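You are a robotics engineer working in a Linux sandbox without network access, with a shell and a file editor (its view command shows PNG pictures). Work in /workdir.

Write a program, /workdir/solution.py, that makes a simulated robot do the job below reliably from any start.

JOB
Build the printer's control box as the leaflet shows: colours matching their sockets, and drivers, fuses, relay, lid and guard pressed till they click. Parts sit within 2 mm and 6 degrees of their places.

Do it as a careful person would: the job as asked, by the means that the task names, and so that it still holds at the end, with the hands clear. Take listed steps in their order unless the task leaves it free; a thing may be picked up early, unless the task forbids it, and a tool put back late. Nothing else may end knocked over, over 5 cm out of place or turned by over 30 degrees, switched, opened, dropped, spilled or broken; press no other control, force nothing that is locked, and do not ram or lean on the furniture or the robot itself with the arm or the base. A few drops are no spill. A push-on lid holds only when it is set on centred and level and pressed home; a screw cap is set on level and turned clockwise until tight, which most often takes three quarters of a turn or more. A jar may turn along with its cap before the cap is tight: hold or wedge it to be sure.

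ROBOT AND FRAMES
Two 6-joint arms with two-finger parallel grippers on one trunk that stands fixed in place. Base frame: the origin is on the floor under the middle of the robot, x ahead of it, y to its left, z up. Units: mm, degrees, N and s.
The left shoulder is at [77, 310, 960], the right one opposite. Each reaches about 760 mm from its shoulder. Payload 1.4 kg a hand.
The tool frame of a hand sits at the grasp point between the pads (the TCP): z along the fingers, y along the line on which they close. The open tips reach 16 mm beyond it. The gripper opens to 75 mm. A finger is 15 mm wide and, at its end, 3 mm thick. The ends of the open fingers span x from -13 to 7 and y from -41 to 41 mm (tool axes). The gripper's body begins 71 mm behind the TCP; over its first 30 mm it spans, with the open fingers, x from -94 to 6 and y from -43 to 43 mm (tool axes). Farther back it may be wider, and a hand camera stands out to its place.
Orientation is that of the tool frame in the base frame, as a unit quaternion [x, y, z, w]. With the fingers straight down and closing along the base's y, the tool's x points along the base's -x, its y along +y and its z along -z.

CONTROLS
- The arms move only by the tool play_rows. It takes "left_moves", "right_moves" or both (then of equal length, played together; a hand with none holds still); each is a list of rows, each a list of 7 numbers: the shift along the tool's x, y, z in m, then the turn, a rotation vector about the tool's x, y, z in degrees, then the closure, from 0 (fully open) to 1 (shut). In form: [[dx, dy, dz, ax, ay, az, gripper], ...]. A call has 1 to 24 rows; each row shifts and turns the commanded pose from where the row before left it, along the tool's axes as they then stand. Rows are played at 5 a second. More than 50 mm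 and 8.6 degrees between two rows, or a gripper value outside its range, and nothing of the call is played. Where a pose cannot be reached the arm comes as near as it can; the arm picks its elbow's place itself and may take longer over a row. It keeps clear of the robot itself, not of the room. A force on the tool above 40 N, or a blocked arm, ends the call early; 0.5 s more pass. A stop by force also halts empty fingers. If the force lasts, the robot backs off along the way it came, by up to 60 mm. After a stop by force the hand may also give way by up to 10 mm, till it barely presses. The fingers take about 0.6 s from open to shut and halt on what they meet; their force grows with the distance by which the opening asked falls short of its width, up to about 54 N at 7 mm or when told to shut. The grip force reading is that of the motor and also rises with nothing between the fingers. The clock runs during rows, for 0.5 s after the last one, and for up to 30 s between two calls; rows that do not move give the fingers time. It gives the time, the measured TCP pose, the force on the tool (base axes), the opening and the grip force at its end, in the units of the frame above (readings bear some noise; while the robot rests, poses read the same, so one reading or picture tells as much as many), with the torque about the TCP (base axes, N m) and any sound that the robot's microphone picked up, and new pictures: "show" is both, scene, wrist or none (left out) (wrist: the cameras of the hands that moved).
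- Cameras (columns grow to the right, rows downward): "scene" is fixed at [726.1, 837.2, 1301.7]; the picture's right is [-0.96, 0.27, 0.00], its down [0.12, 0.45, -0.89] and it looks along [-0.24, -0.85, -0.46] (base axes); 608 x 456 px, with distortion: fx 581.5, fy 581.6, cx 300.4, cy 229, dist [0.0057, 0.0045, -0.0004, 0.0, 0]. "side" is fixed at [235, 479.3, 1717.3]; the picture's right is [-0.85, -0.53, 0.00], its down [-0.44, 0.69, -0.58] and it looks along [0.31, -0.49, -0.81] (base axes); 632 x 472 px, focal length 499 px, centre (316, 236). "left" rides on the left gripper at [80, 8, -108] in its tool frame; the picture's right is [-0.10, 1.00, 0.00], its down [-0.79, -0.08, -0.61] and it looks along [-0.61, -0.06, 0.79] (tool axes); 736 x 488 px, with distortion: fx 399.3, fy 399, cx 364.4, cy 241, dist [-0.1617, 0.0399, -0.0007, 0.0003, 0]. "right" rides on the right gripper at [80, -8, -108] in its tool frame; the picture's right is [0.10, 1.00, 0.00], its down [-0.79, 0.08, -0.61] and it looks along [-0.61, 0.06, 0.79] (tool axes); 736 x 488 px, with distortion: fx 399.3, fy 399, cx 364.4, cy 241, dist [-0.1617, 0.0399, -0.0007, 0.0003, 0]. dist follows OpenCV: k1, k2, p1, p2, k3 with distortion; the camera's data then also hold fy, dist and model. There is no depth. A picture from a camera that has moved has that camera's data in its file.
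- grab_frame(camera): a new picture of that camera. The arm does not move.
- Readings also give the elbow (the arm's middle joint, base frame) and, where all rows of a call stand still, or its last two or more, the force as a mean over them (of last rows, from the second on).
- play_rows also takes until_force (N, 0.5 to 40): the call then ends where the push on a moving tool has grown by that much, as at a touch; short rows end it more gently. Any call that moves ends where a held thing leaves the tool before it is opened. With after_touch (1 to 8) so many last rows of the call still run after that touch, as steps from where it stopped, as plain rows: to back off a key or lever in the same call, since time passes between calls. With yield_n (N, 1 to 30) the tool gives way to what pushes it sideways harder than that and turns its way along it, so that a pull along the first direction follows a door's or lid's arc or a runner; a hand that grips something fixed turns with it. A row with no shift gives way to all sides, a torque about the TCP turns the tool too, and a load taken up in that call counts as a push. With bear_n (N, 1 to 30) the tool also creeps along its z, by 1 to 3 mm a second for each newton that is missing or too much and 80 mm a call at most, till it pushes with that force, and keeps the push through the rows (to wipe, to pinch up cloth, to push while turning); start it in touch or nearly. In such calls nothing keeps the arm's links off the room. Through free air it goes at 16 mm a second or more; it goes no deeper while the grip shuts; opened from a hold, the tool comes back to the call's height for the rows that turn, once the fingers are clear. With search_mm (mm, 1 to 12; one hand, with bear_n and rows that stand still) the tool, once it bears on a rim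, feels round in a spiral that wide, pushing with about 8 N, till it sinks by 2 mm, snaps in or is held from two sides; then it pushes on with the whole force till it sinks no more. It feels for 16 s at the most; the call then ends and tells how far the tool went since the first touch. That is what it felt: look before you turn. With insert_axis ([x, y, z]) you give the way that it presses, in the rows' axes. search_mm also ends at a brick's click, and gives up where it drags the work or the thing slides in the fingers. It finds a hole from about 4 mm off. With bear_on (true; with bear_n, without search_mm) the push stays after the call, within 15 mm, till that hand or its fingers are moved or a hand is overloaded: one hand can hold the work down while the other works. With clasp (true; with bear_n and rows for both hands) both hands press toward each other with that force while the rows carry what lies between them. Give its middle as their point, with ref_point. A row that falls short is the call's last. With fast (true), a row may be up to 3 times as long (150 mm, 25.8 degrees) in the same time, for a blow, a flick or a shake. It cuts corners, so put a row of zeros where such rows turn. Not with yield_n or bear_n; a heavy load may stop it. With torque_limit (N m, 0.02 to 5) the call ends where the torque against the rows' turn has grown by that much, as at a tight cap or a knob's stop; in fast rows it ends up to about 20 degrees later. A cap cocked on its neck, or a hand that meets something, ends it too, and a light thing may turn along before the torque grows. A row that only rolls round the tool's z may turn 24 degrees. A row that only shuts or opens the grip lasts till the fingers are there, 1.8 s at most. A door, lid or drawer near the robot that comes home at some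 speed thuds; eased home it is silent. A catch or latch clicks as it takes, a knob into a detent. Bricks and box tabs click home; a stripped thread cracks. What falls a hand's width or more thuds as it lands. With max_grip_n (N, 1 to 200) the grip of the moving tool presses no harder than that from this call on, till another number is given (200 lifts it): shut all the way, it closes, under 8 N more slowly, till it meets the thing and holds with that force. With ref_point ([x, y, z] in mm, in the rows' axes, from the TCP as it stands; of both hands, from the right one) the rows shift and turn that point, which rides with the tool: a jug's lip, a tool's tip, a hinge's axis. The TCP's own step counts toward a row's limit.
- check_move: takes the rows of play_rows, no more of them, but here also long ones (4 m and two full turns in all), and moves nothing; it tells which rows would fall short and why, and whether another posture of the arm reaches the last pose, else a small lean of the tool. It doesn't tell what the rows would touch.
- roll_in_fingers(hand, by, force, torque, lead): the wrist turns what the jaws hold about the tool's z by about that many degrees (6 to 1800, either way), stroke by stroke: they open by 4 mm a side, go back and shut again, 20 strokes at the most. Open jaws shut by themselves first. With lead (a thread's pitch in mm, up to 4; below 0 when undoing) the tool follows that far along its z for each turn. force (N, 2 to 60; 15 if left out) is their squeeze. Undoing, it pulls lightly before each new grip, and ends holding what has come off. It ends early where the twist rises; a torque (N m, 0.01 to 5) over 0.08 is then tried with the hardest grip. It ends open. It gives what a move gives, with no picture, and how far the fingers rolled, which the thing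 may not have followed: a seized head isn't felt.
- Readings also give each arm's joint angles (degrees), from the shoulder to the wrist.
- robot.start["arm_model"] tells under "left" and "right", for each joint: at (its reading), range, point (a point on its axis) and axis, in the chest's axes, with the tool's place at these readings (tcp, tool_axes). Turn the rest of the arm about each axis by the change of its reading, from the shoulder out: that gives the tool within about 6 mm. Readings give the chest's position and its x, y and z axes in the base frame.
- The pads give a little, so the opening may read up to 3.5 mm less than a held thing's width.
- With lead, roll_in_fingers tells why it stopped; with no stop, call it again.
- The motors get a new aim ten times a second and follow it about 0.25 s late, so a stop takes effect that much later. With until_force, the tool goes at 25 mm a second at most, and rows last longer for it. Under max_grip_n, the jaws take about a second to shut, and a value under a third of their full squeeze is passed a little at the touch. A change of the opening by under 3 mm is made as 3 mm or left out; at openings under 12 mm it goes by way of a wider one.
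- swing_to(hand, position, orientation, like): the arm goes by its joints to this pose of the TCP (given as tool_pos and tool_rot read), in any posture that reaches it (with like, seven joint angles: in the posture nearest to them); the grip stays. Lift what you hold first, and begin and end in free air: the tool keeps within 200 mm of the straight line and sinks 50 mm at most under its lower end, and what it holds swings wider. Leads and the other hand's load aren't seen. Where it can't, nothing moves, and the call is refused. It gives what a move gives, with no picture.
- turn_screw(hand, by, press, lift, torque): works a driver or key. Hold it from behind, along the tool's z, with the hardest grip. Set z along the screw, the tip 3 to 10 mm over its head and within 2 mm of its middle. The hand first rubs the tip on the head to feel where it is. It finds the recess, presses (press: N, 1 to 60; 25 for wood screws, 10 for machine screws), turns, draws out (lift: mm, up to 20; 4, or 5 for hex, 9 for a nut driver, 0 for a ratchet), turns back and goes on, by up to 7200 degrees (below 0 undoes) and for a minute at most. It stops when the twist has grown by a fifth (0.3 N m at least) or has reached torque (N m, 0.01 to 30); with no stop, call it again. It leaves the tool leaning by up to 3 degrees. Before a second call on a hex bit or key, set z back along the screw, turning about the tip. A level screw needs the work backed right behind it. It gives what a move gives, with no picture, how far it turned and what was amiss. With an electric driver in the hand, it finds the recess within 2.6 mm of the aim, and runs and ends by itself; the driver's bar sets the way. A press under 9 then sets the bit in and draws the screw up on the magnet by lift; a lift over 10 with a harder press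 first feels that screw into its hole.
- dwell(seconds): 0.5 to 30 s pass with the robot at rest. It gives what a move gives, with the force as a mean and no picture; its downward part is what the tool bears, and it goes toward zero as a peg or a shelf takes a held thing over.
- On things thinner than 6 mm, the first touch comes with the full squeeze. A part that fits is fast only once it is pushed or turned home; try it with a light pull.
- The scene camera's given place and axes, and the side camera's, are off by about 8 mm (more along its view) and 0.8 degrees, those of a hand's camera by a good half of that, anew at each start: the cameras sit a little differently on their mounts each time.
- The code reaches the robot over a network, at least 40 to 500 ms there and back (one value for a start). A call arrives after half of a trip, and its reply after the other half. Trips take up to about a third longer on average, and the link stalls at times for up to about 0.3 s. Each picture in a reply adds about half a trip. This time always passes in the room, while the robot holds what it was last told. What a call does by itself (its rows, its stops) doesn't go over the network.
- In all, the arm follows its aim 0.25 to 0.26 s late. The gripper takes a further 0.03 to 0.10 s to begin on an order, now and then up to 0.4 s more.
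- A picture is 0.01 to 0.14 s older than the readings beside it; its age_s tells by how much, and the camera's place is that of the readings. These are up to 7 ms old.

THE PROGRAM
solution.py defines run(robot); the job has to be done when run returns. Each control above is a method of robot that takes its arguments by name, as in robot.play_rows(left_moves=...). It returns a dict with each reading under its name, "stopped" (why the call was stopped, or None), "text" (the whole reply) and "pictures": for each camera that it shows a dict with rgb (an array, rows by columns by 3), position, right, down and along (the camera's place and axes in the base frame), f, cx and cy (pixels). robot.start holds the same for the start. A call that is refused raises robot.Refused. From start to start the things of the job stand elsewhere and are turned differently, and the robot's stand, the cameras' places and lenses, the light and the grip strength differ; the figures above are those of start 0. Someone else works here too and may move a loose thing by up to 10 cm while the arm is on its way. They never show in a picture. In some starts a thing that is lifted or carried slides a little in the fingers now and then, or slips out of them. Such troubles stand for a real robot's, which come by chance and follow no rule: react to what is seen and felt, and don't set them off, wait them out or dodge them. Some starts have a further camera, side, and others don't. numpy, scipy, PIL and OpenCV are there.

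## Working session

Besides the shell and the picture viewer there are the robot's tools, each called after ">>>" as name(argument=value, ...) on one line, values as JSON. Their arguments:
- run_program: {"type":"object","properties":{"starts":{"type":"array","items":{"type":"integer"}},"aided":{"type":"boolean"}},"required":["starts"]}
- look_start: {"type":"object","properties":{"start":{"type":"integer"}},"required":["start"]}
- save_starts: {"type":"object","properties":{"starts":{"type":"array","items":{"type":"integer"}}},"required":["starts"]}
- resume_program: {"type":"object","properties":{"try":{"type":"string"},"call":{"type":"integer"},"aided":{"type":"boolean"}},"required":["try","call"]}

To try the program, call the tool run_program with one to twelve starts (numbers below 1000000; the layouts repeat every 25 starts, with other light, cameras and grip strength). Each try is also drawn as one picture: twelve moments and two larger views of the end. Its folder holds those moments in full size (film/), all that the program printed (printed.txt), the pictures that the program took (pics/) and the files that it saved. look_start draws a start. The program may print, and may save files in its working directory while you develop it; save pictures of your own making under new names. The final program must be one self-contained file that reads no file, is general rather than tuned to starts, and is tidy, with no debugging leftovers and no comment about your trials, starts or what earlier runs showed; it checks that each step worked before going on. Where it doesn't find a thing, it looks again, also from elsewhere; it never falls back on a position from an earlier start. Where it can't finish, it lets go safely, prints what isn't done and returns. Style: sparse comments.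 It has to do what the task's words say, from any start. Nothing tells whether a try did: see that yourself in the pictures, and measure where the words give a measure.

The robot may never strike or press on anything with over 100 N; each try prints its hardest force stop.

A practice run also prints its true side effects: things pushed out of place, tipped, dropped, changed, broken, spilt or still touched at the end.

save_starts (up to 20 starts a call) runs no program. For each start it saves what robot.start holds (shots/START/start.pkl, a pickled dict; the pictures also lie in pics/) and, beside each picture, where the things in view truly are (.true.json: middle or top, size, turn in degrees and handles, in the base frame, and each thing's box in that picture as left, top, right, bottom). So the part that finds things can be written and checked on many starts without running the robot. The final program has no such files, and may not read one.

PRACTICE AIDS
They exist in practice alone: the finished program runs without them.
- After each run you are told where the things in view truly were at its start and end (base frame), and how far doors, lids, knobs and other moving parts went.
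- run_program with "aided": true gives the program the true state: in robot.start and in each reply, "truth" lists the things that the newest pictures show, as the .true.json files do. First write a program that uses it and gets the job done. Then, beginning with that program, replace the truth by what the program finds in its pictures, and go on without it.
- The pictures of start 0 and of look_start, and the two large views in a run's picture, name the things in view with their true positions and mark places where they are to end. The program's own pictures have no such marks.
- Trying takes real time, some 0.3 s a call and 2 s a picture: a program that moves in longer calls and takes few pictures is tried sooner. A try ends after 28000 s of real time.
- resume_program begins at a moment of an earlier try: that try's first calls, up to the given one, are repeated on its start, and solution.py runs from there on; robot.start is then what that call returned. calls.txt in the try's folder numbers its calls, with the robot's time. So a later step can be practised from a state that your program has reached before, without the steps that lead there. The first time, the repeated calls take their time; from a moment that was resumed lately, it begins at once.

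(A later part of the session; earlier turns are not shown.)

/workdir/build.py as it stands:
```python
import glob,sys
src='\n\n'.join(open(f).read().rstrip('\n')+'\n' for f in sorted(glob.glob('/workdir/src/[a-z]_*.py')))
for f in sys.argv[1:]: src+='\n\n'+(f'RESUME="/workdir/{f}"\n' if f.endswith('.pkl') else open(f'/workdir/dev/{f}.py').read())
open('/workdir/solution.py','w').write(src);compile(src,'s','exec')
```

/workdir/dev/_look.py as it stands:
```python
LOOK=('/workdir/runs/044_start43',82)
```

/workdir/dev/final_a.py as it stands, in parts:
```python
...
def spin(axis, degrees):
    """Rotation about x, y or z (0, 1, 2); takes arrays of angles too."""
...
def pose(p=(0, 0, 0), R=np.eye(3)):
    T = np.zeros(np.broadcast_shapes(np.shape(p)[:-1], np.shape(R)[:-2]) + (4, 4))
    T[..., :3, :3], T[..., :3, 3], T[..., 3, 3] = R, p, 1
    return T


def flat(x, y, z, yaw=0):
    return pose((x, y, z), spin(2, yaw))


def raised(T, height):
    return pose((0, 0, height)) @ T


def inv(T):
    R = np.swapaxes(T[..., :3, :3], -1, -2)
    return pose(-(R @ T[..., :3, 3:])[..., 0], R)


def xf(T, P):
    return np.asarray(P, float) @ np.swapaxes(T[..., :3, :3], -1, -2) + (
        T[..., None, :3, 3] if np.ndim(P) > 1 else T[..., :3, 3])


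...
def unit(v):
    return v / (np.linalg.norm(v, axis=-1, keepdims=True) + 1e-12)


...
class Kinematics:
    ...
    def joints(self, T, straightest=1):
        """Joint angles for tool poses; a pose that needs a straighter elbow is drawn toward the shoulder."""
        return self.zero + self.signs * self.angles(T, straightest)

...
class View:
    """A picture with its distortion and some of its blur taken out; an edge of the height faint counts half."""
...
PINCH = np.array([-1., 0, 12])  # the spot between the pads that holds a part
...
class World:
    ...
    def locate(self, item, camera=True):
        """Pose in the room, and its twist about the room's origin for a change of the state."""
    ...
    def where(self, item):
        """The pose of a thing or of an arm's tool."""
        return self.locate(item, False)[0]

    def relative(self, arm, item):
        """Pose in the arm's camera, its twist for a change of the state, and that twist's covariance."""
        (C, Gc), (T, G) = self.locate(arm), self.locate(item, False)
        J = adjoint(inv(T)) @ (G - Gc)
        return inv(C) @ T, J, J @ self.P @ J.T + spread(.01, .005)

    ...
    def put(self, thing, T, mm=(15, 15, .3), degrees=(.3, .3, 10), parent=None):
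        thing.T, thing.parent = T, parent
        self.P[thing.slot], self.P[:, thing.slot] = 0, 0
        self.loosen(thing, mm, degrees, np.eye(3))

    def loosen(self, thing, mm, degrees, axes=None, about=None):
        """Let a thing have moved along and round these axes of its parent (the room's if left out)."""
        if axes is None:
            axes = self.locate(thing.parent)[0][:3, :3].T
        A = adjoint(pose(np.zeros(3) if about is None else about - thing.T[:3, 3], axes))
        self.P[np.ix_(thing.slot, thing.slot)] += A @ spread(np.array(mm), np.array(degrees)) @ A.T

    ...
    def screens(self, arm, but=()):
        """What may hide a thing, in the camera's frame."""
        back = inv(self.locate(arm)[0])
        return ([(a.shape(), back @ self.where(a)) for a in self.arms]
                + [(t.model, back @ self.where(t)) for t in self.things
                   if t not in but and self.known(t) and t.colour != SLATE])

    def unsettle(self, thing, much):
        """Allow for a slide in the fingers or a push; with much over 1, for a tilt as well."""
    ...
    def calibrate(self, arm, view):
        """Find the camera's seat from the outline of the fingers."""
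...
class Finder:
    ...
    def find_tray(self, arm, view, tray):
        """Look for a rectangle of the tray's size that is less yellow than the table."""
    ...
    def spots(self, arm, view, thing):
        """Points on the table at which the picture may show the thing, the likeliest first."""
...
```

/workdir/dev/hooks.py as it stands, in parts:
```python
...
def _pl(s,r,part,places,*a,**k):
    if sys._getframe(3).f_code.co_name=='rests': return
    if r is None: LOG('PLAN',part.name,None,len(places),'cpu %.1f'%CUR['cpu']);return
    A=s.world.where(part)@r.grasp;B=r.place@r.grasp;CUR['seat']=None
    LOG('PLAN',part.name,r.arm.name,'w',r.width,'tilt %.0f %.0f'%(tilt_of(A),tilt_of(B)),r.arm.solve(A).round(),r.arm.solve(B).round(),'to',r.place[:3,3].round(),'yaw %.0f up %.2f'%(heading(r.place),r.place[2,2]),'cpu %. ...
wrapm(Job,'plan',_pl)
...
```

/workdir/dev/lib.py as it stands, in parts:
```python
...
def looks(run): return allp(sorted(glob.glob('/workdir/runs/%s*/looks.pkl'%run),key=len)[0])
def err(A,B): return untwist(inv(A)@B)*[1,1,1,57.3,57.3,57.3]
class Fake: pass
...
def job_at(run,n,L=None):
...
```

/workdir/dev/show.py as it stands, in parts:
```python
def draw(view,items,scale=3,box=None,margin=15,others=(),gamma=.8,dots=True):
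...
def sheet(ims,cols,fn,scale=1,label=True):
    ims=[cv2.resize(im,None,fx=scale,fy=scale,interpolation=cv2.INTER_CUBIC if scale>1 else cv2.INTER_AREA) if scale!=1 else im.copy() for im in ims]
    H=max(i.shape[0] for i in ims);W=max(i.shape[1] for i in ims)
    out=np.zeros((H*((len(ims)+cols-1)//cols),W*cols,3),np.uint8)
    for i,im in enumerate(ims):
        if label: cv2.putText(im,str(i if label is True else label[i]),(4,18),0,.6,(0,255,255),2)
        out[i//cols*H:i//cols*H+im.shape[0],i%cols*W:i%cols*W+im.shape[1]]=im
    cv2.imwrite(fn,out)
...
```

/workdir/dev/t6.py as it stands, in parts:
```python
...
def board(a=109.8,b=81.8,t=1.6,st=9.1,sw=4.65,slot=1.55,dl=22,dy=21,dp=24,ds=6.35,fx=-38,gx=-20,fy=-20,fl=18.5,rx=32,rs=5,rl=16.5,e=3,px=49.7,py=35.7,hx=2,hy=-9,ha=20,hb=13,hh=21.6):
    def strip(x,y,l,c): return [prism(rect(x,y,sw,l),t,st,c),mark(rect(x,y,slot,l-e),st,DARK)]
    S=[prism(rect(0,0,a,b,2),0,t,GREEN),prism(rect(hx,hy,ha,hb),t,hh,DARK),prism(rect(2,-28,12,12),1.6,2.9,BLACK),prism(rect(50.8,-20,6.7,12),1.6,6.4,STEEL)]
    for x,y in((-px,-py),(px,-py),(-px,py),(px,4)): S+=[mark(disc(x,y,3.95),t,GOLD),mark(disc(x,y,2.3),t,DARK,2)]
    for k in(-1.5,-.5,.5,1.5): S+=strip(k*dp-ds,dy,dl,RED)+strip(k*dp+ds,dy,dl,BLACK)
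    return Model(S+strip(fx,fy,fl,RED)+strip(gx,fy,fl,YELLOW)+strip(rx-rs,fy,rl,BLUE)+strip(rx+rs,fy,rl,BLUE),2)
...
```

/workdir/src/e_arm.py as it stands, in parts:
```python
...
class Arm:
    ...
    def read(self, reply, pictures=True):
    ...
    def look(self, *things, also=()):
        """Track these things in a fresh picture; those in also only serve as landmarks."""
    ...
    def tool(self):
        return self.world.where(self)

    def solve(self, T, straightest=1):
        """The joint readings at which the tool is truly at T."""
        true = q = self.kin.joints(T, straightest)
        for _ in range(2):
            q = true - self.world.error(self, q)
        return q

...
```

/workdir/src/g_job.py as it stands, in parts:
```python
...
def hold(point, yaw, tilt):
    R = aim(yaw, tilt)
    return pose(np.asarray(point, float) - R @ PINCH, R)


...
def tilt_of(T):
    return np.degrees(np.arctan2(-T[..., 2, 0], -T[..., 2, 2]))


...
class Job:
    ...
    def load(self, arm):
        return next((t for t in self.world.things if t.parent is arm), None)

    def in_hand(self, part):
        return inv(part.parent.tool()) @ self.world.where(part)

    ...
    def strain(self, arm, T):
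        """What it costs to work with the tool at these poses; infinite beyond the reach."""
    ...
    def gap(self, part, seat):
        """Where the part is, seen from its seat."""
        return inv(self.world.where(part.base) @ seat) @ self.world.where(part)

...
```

View /workdir/v/a.png

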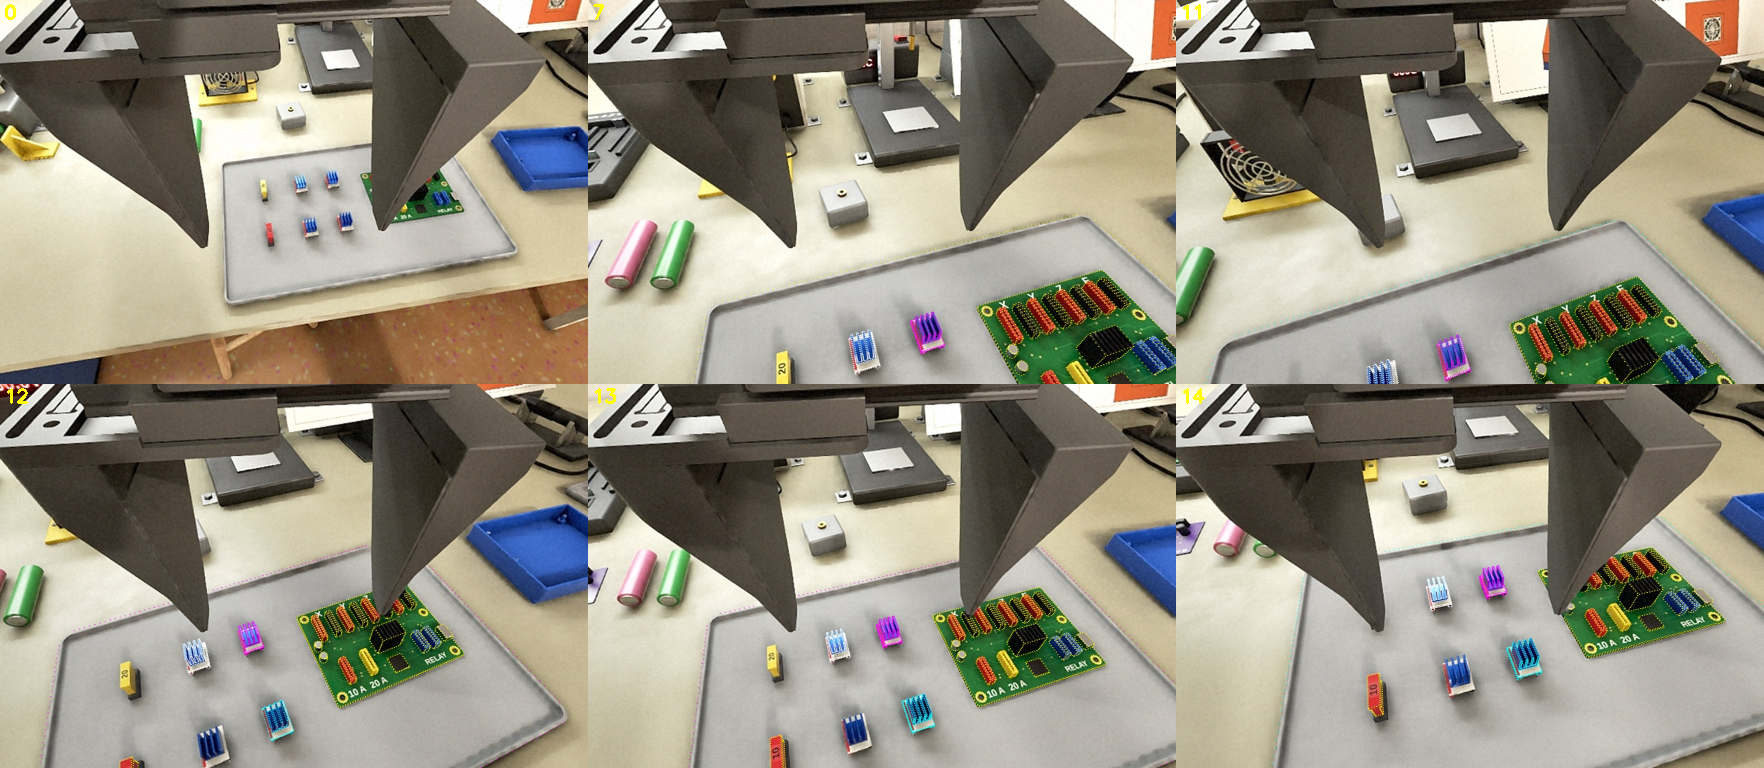

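```bash
cd /workdir; cat dev/core.py; cat > dev/t70.py <<'E'
exec(open('/workdir/dev/lib.py').read())
L=looks('049_start116')
j,a,v=job_at('049_start116',0,L)
j.finder.find_tray(a,v,j.trays[0])
for t in (j.drivers[0],j.relay,j.fuses[0],j.fuses[1]):
    print(t.name,np.round(j.finder.spots(a,v,t)))
for n in (4,5,6,7,11,12,13,14):
    j,a,v=job_at('049_start116',n,L)
    T=j.world.where(a);C=j.world.locate(a)[0]
    print(n,'aim',xf(T,a.mount[:3,3]+242*unit(np.array([-.4,0,1]))).round(),'tilt',tilt_of(T).round(),[p.round().tolist() for p in j.finder.spots(a,v,j.drivers[3])])
E
python dev/t70.py
```

```text
import glob,pickle,sys,time,json
for _f in sorted(glob.glob('/workdir/src/[a-z]_*.py')): exec(compile(open(_f).read(),_f,'exec'))
np.set_printoptions(precision=2,suppress=True,linewidth=170)
exec(open('/workdir/dev/show.py').read())
driver 1 [[512.  71. 765.]
 [568. 198. 765.]
 [497. 197. 765.]
 [496. 240. 765.]
 [564. 242. 765.]]
relay [[512.  71. 765.]
 [567. 198. 765.]
 [497. 197. 765.]
 [495. 240. 765.]
 [564. 242. 765.]]
red fuse [[492. 289. 764.]
 [493. 206. 764.]
 [490. 248. 764.]]
yellow fuse [[558. 291. 764.]]
4 aim [569. 208. 763.] tilt 11.0 [[527.0, 210.0, 765.0], [526.0, 254.0, 765.0]]
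5 aim [493. 199. 760.] tilt 4.0 [[527.0, 254.0, 765.0], [460.0, 251.0, 765.0], [463.0, 207.0, 765.0]]
6 aim [493. 237. 761.] tilt 5.0 [[527.0, 253.0, 765.0], [460.0, 250.0, 765.0]]
7 aim [564. 241. 763.] tilt 12.0 []
11 aim [570. 200. 764.] tilt 12.0 []
12 aim [491. 200. 761.] tilt 4.0 [[461.0, 257.0, 765.0]]
13 aim [496. 238. 762.] tilt 5.0 [[460.0, 256.0, 765.0]]
14 aim [477. 254. 727.] tilt 5.0 [[461.0, 255.0, 765.0]]
```

```bash
cd /workdir; cat runs/048_start116/pics/214_left.json | head -c 900; echo; cat dev/mk.py dev/fromlook.py; cat dev/tr.py | head -30
```

```text
{"position": [338.9, -82.3, 863.1], "right": [0.1148, 0.9933, -0.0142], "down": [0.3645, -0.0288, 0.9308], "along": [0.9241, -0.112, -0.3654], "f": 399.3, "cx": 364.4, "cy": 241.0, "fy": 399.0, "dist": [-0.1617, 0.0399, -0.0007, 0.0003, 0], "model": "radial", "age_s": 0.053}
# python dev/mk.py RUN LOOK [extra dev files]
import sys,glob,pickle,subprocess
d=glob.glob('/workdir/runs/%s'%sys.argv[1])[0];n=int(sys.argv[2]);fh=open(d+'/looks.pkl','rb')
for _ in range(n+1): l=pickle.load(fh)
st=max(f for f in glob.glob(d+'/state_*.pkl') if int(f.split('state_')[1][:3])<=l['call'])
open('/workdir/dev/_look.py','w').write('LOOK=(%r,%d)\n'%(d,n))
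subprocess.run(['python','/workdir/build.py','show','hooks',st.replace('/workdir/',''),'_look','fromlook',*sys.argv[3:]]);print('call',l['call'],st)
def before(job):
    fh=open(LOOK[0]+'/looks.pkl','rb')
    for _ in range(LOOK[1]+1): l=pickle.load(fh)
    w=job.world;w.x=l['x'].copy();w.P=l['P'].astype(float);w.P=(w.P+w.P.T)/2;a=job.left if l['hand']=='left' else job.right
    for b in job.arms: b.read(job.robot.start,False);b.seen_at=b.q
    a.q=l['q'];a.lash=min((-1,0,1),key=lambda k:(setattr(a,'lash',k),np.abs(w.where(a)-l['tool']).max())[1])
    by={t.name:t for t in w.things};by.update(left=job.left,right=job.right)
    for t in w.things:
        if t.name=='tray': continue
        if t.name not in l['things']: t.T=t.parent=None;continue
        T,p=l['things'][t.name];t.parent=by.get(p);t.T=T if p is None else inv(l['cam'] if p in('left','right') else l['things'][p][0])@T
        if p in('left','right'): t.plan=Plan(a,None,a.width+.8,a.width+18,None);a.closure=1
    if not job.load(a): a.closure=1-a.width/75
    job.parked=set();job.busy=a;job.robot.n=l['call']
    for b in job.arms: b.sync()
    if 'trial' in globals(): trial(job)
def trial(job):
    arm=job.left;part=job.fuses[1]
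    fh=open(LOOK[0]+'/looks.pkl','rb')
    for _ in range(LOOK[1]): l=pickle.load(fh)
    stood=l['things'][part.name][0];start=stood@inv(job.in_hand(part))
    job.check_hold(part)
    print('follows',job.holder_follows(part,stood))
    arm.move(start,speed=6)
    job.let_go(part,23)
    job.recover(Missing(part,'jams'))
```

>>> save_starts(starts=[116])

```text
shots/116: start.pkl, pics/000_scene.true.json, pics/000_right.true.json, pics/000_left.true.json, pics/000_side.true.json
```

```bash
cd /workdir; ls runs/048_start116/pics | grep png | tr '\n' ' '
```

```text
000_left.png 000_right.png 000_scene.png 000_side.png 005_left.png 006_left.png 014_right.png 015_right.png 021_left.png 023_left.png 025_left.png 027_left.png 029_left.png 030_left.png 032_left.png 034_left.png 035_left.png 037_left.png 039_left.png 041_left.png 045_right.png 050_left.png 052_left.png 053_left.png 055_left.png 059_right.png 060_right.png 062_right.png 063_right.png 064_right.png 066_right.png 069_right.png 070_right.png 071_right.png 079_right.png 082_right.png 093_right.png 099_left.png 100_left.png 101_left.png 109_left.png 110_left.png 112_left.png 113_left.png 119_left.png 129_left.png 130_left.png 132_left.png 133_left.png 140_left.png 142_left.png 143_left.png 147_left.png 158_left.png 159_left.png 160_left.png 162_left.png 168_left.png 169_left.png 170_left.png 181_left.png 182_left.png 184_left.png 185_left.png 193_left.png 196_left.png 197_left.png 200_left.png 202_left.png 214_left.png 215_left.png 227_left.png 230_left.png 252_left.png 268_left.png 284_left.png 
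```

```bash
cd /workdir; cat > dev/t71.py <<'E'
exec(open('/workdir/dev/lib.py').read())
from PIL import Image
def pic(n,h='left',run='048_start116'):
    p=json.load(open(f'/workdir/runs/{run}/pics/{n:03d}_{h}.json'));p['rgb']=np.array(Image.open(f'/workdir/runs/{run}/pics/{n:03d}_{h}.png').convert('RGB'));return p
r=Fake();r.start=pickle.load(open('/workdir/shots/116/start.pkl','rb'));j=Job(r);w=j.world;a=j.left
for _ in range(2): w.calibrate(a,a.view)
j.right.q=j.right.solve(hold((270,-400,950),0,0))
def at(n,width):
    v=View(pic(n));a.q=a.kin.joints(v.given@inv(a.mount));a.width=width;a.view=v;return v
w.put(j.case,flat(451,-61,750,-92),(2,2,.3),(.3,.3,1))
w.put(j.board,j.board.seat,.4,.3,j.case)
for d in j.drivers[:2]: w.put(d,d.seat,.1,.3,j.board)
d=j.drivers[2]
for n,wd in ((181,17),):
    v=at(n,wd);print(n,a.look(j.case,j.board))
ims=[]
for n in (196,197,200,202,214,215,227,230,252,268,284):
    v=at(n,11 if n<230 else 18 if n==230 else 44)
    if n==196:
        w.put(d,inv(w.locate(a)[0])@a.tool()@inv(hold((0,0,17.7),90,12))if 0 else inv(w.locate(a)[0])@pose(xf(a.tool(),PINCH)-[0,0,17.7],spin(2,-92)),2,3,a)
    if n>=214:
        w.strain(a,10);w.unsettle(j.case,.3);w.loosen(j.board,(.3,.3,2),(3,3,.3))
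    if n==230: w.put(d,raised(d.seat,2),(.7,.7,2),(6,3,1),j.board)
    elif n>230: w.loosen(d,(.5,.5,1),(4,4,1))
    elif n>=214: w.unsettle(d,1)
    s=a.look(j.case,j.board,d);
    print(n,s,'tilt %.0f'%tilt_of(a.tool()),'gap',err(np.eye(4),j.gap(d,d.seat)),'board',err(j.board.seat,j.board.T),'inhand',err(np.eye(4),j.in_hand(d))[:3] if d.parent is a else '')
    ims.append(draw(v,[(d.model,w.relative(a,d)[0])],6,margin=22,others=w.screens(a,[d])))
sheet(ims,4,'/workdir/v/a.png',.8)
E
rm -f v/a.png; python dev/t71.py
```

```text
181 [True, True]
196 [True, True, True] tilt 27 gap [ 2.59  4.87 29.9  -1.23  0.95 -0.08] board [ 0.04 -0.33 -0.14  0.09  0.01  0.02] inhand [ 6.36  0.02 28.11]
197 [True, True, True] tilt 27 gap [-0.05  2.1  14.17 -1.76  1.33  0.02] board [ 0.06 -0.38 -0.09  0.07  0.03  0.02] inhand [ 6.47  0.02 27.99]
200 [True, True, True] tilt 27 gap [ 1.6   3.81 12.97 -1.54  1.15  0.06] board [ 0.08 -0.42 -0.06  0.06  0.05  0.01] inhand [ 6.49  0.02 27.98]
202 [True, True, True] tilt 27 gap [ 1.55  3.77 12.89 -1.53  1.13  0.06] board [ 0.08 -0.45 -0.04  0.06  0.05  0.01] inhand [ 6.49  0.   27.97]
214 [True, True, True] tilt 27 gap [ 0.08  2.13  5.38  7.07 -0.99  0.29] board [ 0.27 -0.02  3.69 -8.31  2.74  0.04] inhand [ 6.43 -0.08 28.04]
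215 [True, True, True] tilt 27 gap [ 0.13  1.83  5.76  5.47 -0.4   0.25] board [-0.32 -0.13  7.2  -7.01  2.24  0.03] inhand [ 6.46 -0.14 27.95]
227 [True, True, True] tilt 27 gap [ 0.14  1.68  4.98  6.31 -0.92  0.24] board [ 0.2   0.09  3.71 -8.35  2.74  0.01] inhand [ 6.69 -0.14 28.01]
230 [True, True, True] tilt 27 gap [-0.02  0.43  5.25 23.57 -0.53  0.33] board [-0.07 -0.08  0.25 -0.28  0.1  -0.23] inhand 
252 [True, True, True] tilt 27 gap [ 0.21  0.54  5.   19.57  1.04  0.01] board [ 0.28  0.11  0.28 -0.24  0.06 -0.1 ] inhand 
268 [True, True, True] tilt 27 gap [ 0.33  0.52  4.45 17.86  0.51  0.3 ] board [ 0.18  0.3   0.3  -0.23  0.06 -0.05] inhand 
284 [True, True, True] tilt 27 gap [ 0.29  0.32  4.31 16.42  0.19  0.61] board [ 0.15  0.35  0.19 -0.25  0.08 -0.06] inhand 
```

View /workdir/v/a.png

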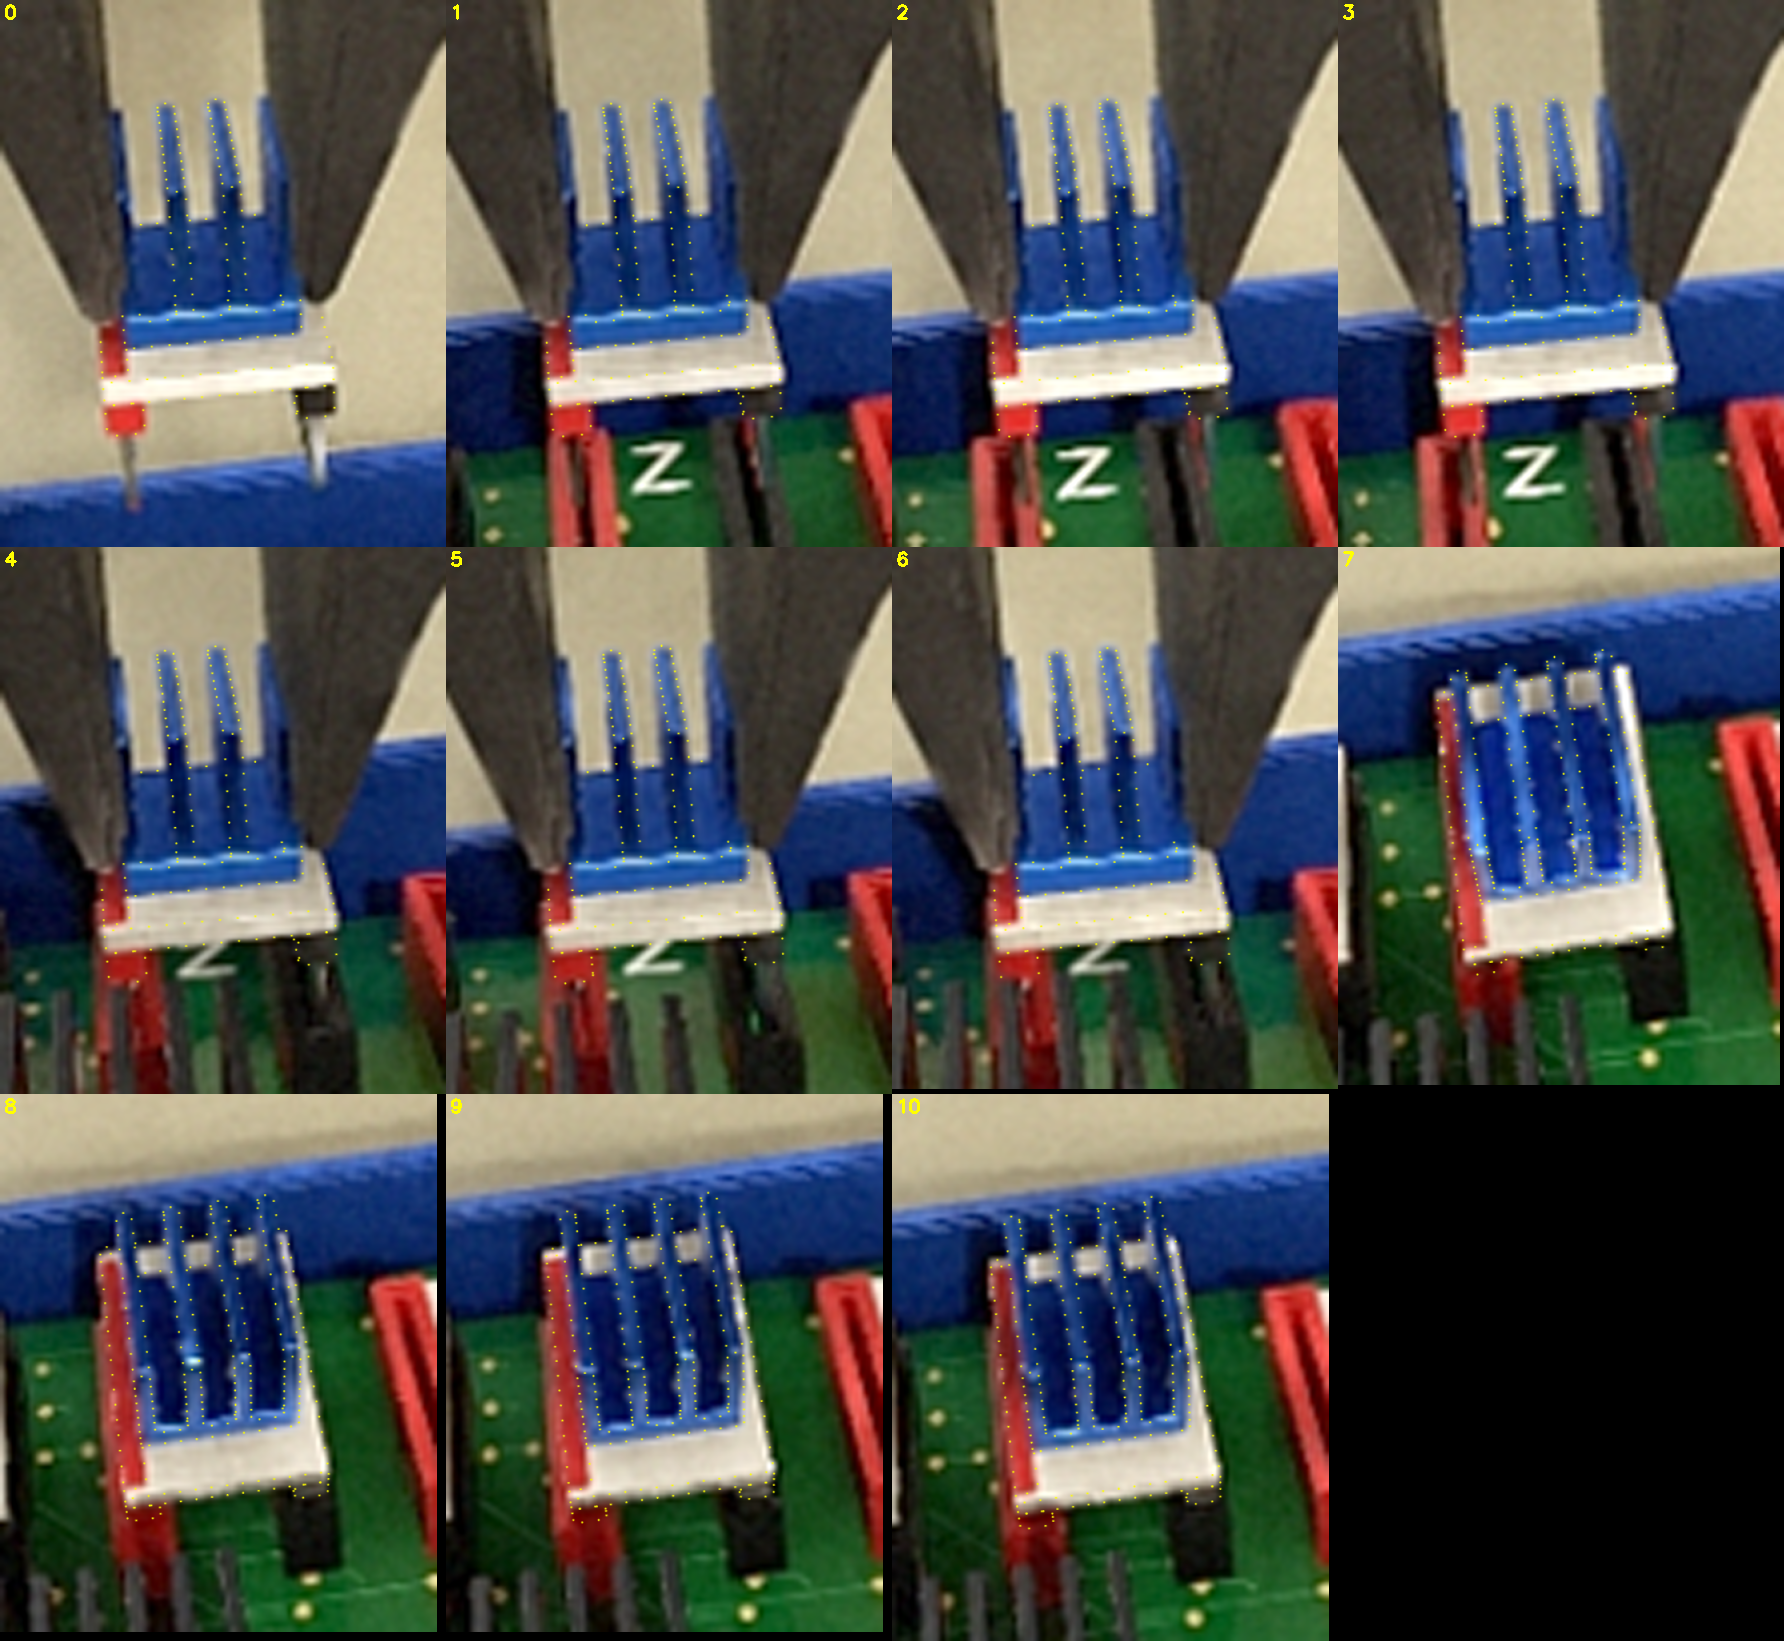

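```bash
cd /workdir; grep -h ">>" runs/04[0-7]*/log.txt runs/03[7]*/log.txt | cut -c11-170 | sed 's/[0-9]\+/N/g' | sort | uniq -c | sort -rn | head; echo; grep -c "NOT HOME" runs/04[0-7]*/log.txt runs/037*/log.txt | grep -v ":0"; for f in $(grep -l "press 24" runs/04[0-7]*/log.txt runs/037*/log.txt); do echo == $f; grep -B9 -A9 -m1 "press 24" $f | cut -c1-170; done | head -120
```

```text
    421 >> ['heard: snap']
      8 >> ['stopped in row N (left hand): the arm was blocked; the commanded pose is now the measured one']
      2 >> ['stopped in row N (left hand): the force on the tool passed its limit at N N (the readings are from after the stop); the commanded pose is now the measured
      1 >> ['stopped in row N (right hand): the arm was blocked; the commanded pose is now the measured one']
      1 >> ['heard: thud, thud, thud']
      1 >> ['heard: snap', 'stopped in row N (left hand): the force on the tool passed its limit at N N (the readings are from after the stop); the commanded pose is n
      1 >> ["stopped in row N (left hand): the force on the tool changed by as much as was asked; the commanded pose now lies on the row's line, as far along as the to

== runs/040_start25/log.txt
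 597.5  lined driver 4 [ 0. -0.] [ 1.83  2.34 13.88 -8.2   2.76  0.01]
 599.9   sink [0.82 0.75 6.61] [-1.54  1.23  1.61]
 601.6   press 3 3.86 [0.75 0.32] [ 0.12 -0.52  4.69]
 603.4   press 7 2.08 [ 1.77 -0.58] [ 0.69 -1.67 12.44]
 605.2   press 11 0.51 [ 3.29 -2.12] [ 0.33 -0.67 16.42]
 607.0   press 15 -0.99 [ 3.62 -4.06] [-0.73  0.19 19.89]
 608.9   press 18 -3.81 [ 3.13 -6.52] [ 0.05 -0.45 22.45]
 610.6   press 21 -4.79 [ 4.06 -7.9 ] [ 0.25 -0.75 24.89]
 612.1    >> ['stopped in row 4 (left hand): the arm was blocked; the commanded pose is now the measured one']
 613.1   press 24 8.05 [ 3.16 -0.64] [-1.4  2.6  0.8]
 615.7   look080 l driver 4 0.69,s0 n119
 615.7       + board NO 0.23,s5/0.24,s7/0.44,s7 n373
 620.7   look081 l case 0.70,s4 n159; board 0.58,s4 n382
 624.2   look082 l driver 4 0.76,s0 n115
 624.2       + board 0.61,s1 n370
 630.7   creep False 3
 630.7  lined driver 4 [ 0. -0.] [-0.17  0.28  8.92 -8.1   3.66 -0.21]
 632.7   sink [-0.74 -0.34  5.65] [-4.11  4.48  1.29]
 634.5   press 3 2.02 [0.2  0.01] [-0.35  0.33  6.4 ]
== runs/040_start29/log.txt
 422.9  lined driver 3 [ 0. -0.] [ 1.26  2.33 11.99 -3.94  0.81 -0.12]
 425.0   sink [-0.02  0.67  6.52] [-1.1   0.46  1.03]
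 426.6   press 3 5.46 [0.23 0.5 ] [ 0.23 -0.11  3.96]
 428.2   press 7 3.66 [0.2  0.99] [0.5 0.1 8.9]
 429.9   press 11 3.22 [ 1.17 -0.08] [ 2.27 -1.16 16.31]
 431.5   press 15 2.71 [ 1.03 -0.88] [ 1.27 -0.66 18.42]
 433.1   press 18 2.17 [ 1.27 -1.29] [ 0.47  0.08 21.46]
 434.8   press 21 0.36 [ 0.09 -3.19] [ 1.96 -1.07 24.95]
 436.4    >> ['heard: snap']
 436.4   press 24 -4.77 [-0.48 -5.93] [ 2.36 -0.98 27.74]
 442.9   look061 l board 0.60,s1 n504; driver 3 0.60,s0 n147
 442.9 HOME driver 3 [ 0.06  0.05  0.05 -0.02 -0.07  0.08]
 442.9 PLAN driver 4 left w 12.0 tilt 27 19 [-5. 45. 91. 17. 89.  1.] [ 38.  61.  55.  50. 102.  39.] to [476. -11. 765.] yaw -89 up 0.99 cpu 0.0
 448.7   look062 l driver 4 0.74,s0 n187
 451.9   look063 l driver 4 0.76,s0 n185
 454.9   look064 l driver 4 0.74,s0 n176
 458.4   creep True 2
 463.5   look065 l driver 4 0.81,s1 n156
 463.5  took driver 4 13.8 [-0.01  0.38  0.45  0.19  0.06  0.21]
== runs/040_start31/log.txt
 830.5       + board 0.63,s0 n304
 830.5  lined relay [0. 0.] [ 2.13 -2.35 12.21  0.48 -0.15 -0.11]
 832.9   sink [ 0.76 -0.54  7.66] [-1.73 -1.11  3.06]
 834.7   press 3 7.93 [ 0.4  -0.78] [0.21 0.74 6.58]
 836.6   press 7 7.91 [ 0.29 -0.6 ] [ 0.84  0.35 11.21]
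 838.4   press 11 7.61 [ 0.01 -0.17] [-0.33 -0.7  14.11]
 840.2   press 15 7.58 [-0.19 -0.06] [ 0.1   0.15 17.81]
 842.1   press 18 7.65 [-0.04  0.13] [-0.3  -0.03 20.78]
 843.9   press 21 7.43 [-0.53  0.5 ] [-0.08  0.19 23.61]
 845.7   press 24 6.85 [-1.54  2.02] [-0.3  -0.79 26.37]
 847.6   press 27 5.43 [-2.27  3.07] [-0.02 -0.78 28.53]
 850.3   look112 r relay 0.79,s4 n40
 850.3       + board 0.62,s0 n284
 853.2   look113 r case 0.70,s13 n314; board 0.63,s2 n270
 858.3   sink [-0.17 -1.69  7.34] [ 2.01  1.68 -1.61]
 860.1   press 3 5.91 [-0.67 -1.14] [0.52 0.75 5.14]
 862.0   press 7 5.71 [-0.98 -1.09] [-0.23  0.64  9.97]
 863.8   press 11 5.59 [-0.95 -0.61] [-0.45 -0.27 12.96]
 865.6   press 15 5.56 [-1.12 -0.47] [-0.33 -0.37 16.47]
== runs/040_start33/log.txt
 524.6  lined driver 4 [ 0. -0.] [ 1.99  2.82 14.   -8.38  2.35 -0.4 ]
 526.8   sink [-0.02  0.41  5.85] [-2.42  1.81  1.65]
 528.5   press 3 3.68 [0.75 0.82] [ 1.4  -1.61  6.14]
 530.2   press 7 2.59 [0.73 0.06] [ 0.38 -0.27  9.63]
 531.9   press 11 1.78 [ 1.79 -1.11] [ 0.92 -0.59 15.04]
 533.6   press 15 0.80 [ 2.17 -2.23] [ 1.74 -1.05 19.32]
 535.3   press 18 -1.21 [ 1.35 -4.4 ] [ 2.01 -1.19 21.96]
 537.0   press 21 -2.22 [ 1.44 -5.43] [ 1.83 -0.91 24.64]
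 539.0    >> ['stopped in row 5 (left hand): the arm was blocked; the commanded pose is now the measured one']
 540.0   press 24 7.65 [1.89 0.24] [ 2.1 -1.4  1.8]
 542.4   look074 l driver 4 0.67,s0 n119
 542.4       + board 0.28,s18/0.28,s18/0.57,s10 n407
 546.9   look075 l case 0.13,s1/0.30,s7/0.49,s4 n200; board 0.60,s9 n439
 551.5   look076 l driver 4 0.68,s0 n140
 551.5       + board 0.57,s30/0.60,s39 n442
 565.3   creep True 8
 566.2   look077 l driver 4 0.72,s0 n135
 566.2       + board 0.57,s5 n418
 566.2  lined driver 4 [ 0. -0.] [ 2.1   2.66 15.29 -9.41  1.99  0.02]
== runs/040_start36/log.txt
 323.9       + board 0.67,s1 n779
 323.9  lined driver 1 [-0.  0.] [ 1.46  2.75 12.37  0.22  0.28  0.16]
 326.1   sink [0.27 0.46 6.9 ] [-2.66  1.76  1.36]
 327.8   press 3 6.36 [0.37 0.37] [ 0.35 -0.28  2.99]
 329.6   press 7 5.45 [0.12 0.18] [ 0.51 -0.05  9.26]
 331.3   press 11 5.22 [-0.03 -0.1 ] [ 0.82 -0.56 13.86]
 333.1   press 15 4.90 [ 0.03 -0.22] [ 0.19 -0.61 17.55]
 334.8   press 18 4.77 [-0.15 -0.36] [-1.2   0.73 20.34]
 336.6   press 21 4.52 [-0.48 -0.56] [-0.96  0.61 23.78]
 338.3   press 24 3.50 [-1.69 -2.52] [-0.48  0.38 26.59]
 340.1   press 27 0.76 [-2.45 -3.82] [ 0.    0.29 28.83]
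 342.0    >> ['heard: snap']
 346.9   look040 l board 0.72,s1 n762; driver 1 0.72,s0 n153
 346.9 HOME driver 1 [ 0.1   0.06  0.04 -0.01 -0.07 -0.01]
 346.9 PLAN driver 2 left w 12.0 tilt 5 6 [-10.  54.  69.  50.  89. -12.] [32. 51. 74. 50. 93. 36.] to [422.  43. 764.] yaw -89 up 1.00 cpu 0.0
 352.7   look041 l driver 2 0.75,s0 n180
 356.1   look042 l driver 2 0.79,s0 n185
 359.6   look043 l driver 2 0.79,s0 n182
 366.1   creep True 4
== runs/043_start26/log.txt
 596.9       + board 0.56,s1/0.56,s0 n451
 596.9  lined driver 4 [ 0. -0.] [ 1.97  1.28 11.18 -7.85  3.08  0.  ]
 599.4   sink [-0.56 -0.04  5.41] [-1.79  1.42  2.11]
 601.0   press 3 3.75 [-0.08  0.22] [ 1.85 -0.73  5.25]
 602.6   press 7 3.06 [-0.49 -0.61] [ 0.    0.38 10.  ]
 604.2   press 11 2.73 [-0.1  -1.07] [ 0.86  0.4  13.07]
 605.8   press 15 2.43 [-0.08 -1.94] [ 1.99  0.12 17.69]
 607.5   press 18 0.96 [-1.49 -3.02] [ 2.87  0.03 21.3 ]
 609.1   press 21 0.44 [-1.39 -3.53] [ 1.1   1.4  23.26]
 610.7   press 24 0.13 [-1.88 -4.31] [ 2.72  0.15 26.21]
 612.3   press 27 -2.67 [-2.48 -5.29] [ 4.39  0.01 28.71]
 614.9   look090 l driver 4 0.61,s1 n106
 614.9       + board 0.24,s2/0.28,s17/0.51,s10 n453
 619.1   look091 l case 0.32,s29/0.34,s2/0.76,s9 n217; board 0.56,s7/0.55,s5 n443
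 624.5   look092 l driver 4 0.65,s0 n122
 624.5       + board 0.40,s52/0.48,s79/0.53,s5 n475
 627.2   creep False 0
 627.2  lined driver 4 [ 0. -1.] [ 0.06  0.03  8.34 -7.51  8.06  1.34]
 629.0   sink [-1.5  -0.1   3.39] [-3.06  1.92  0.65]
```

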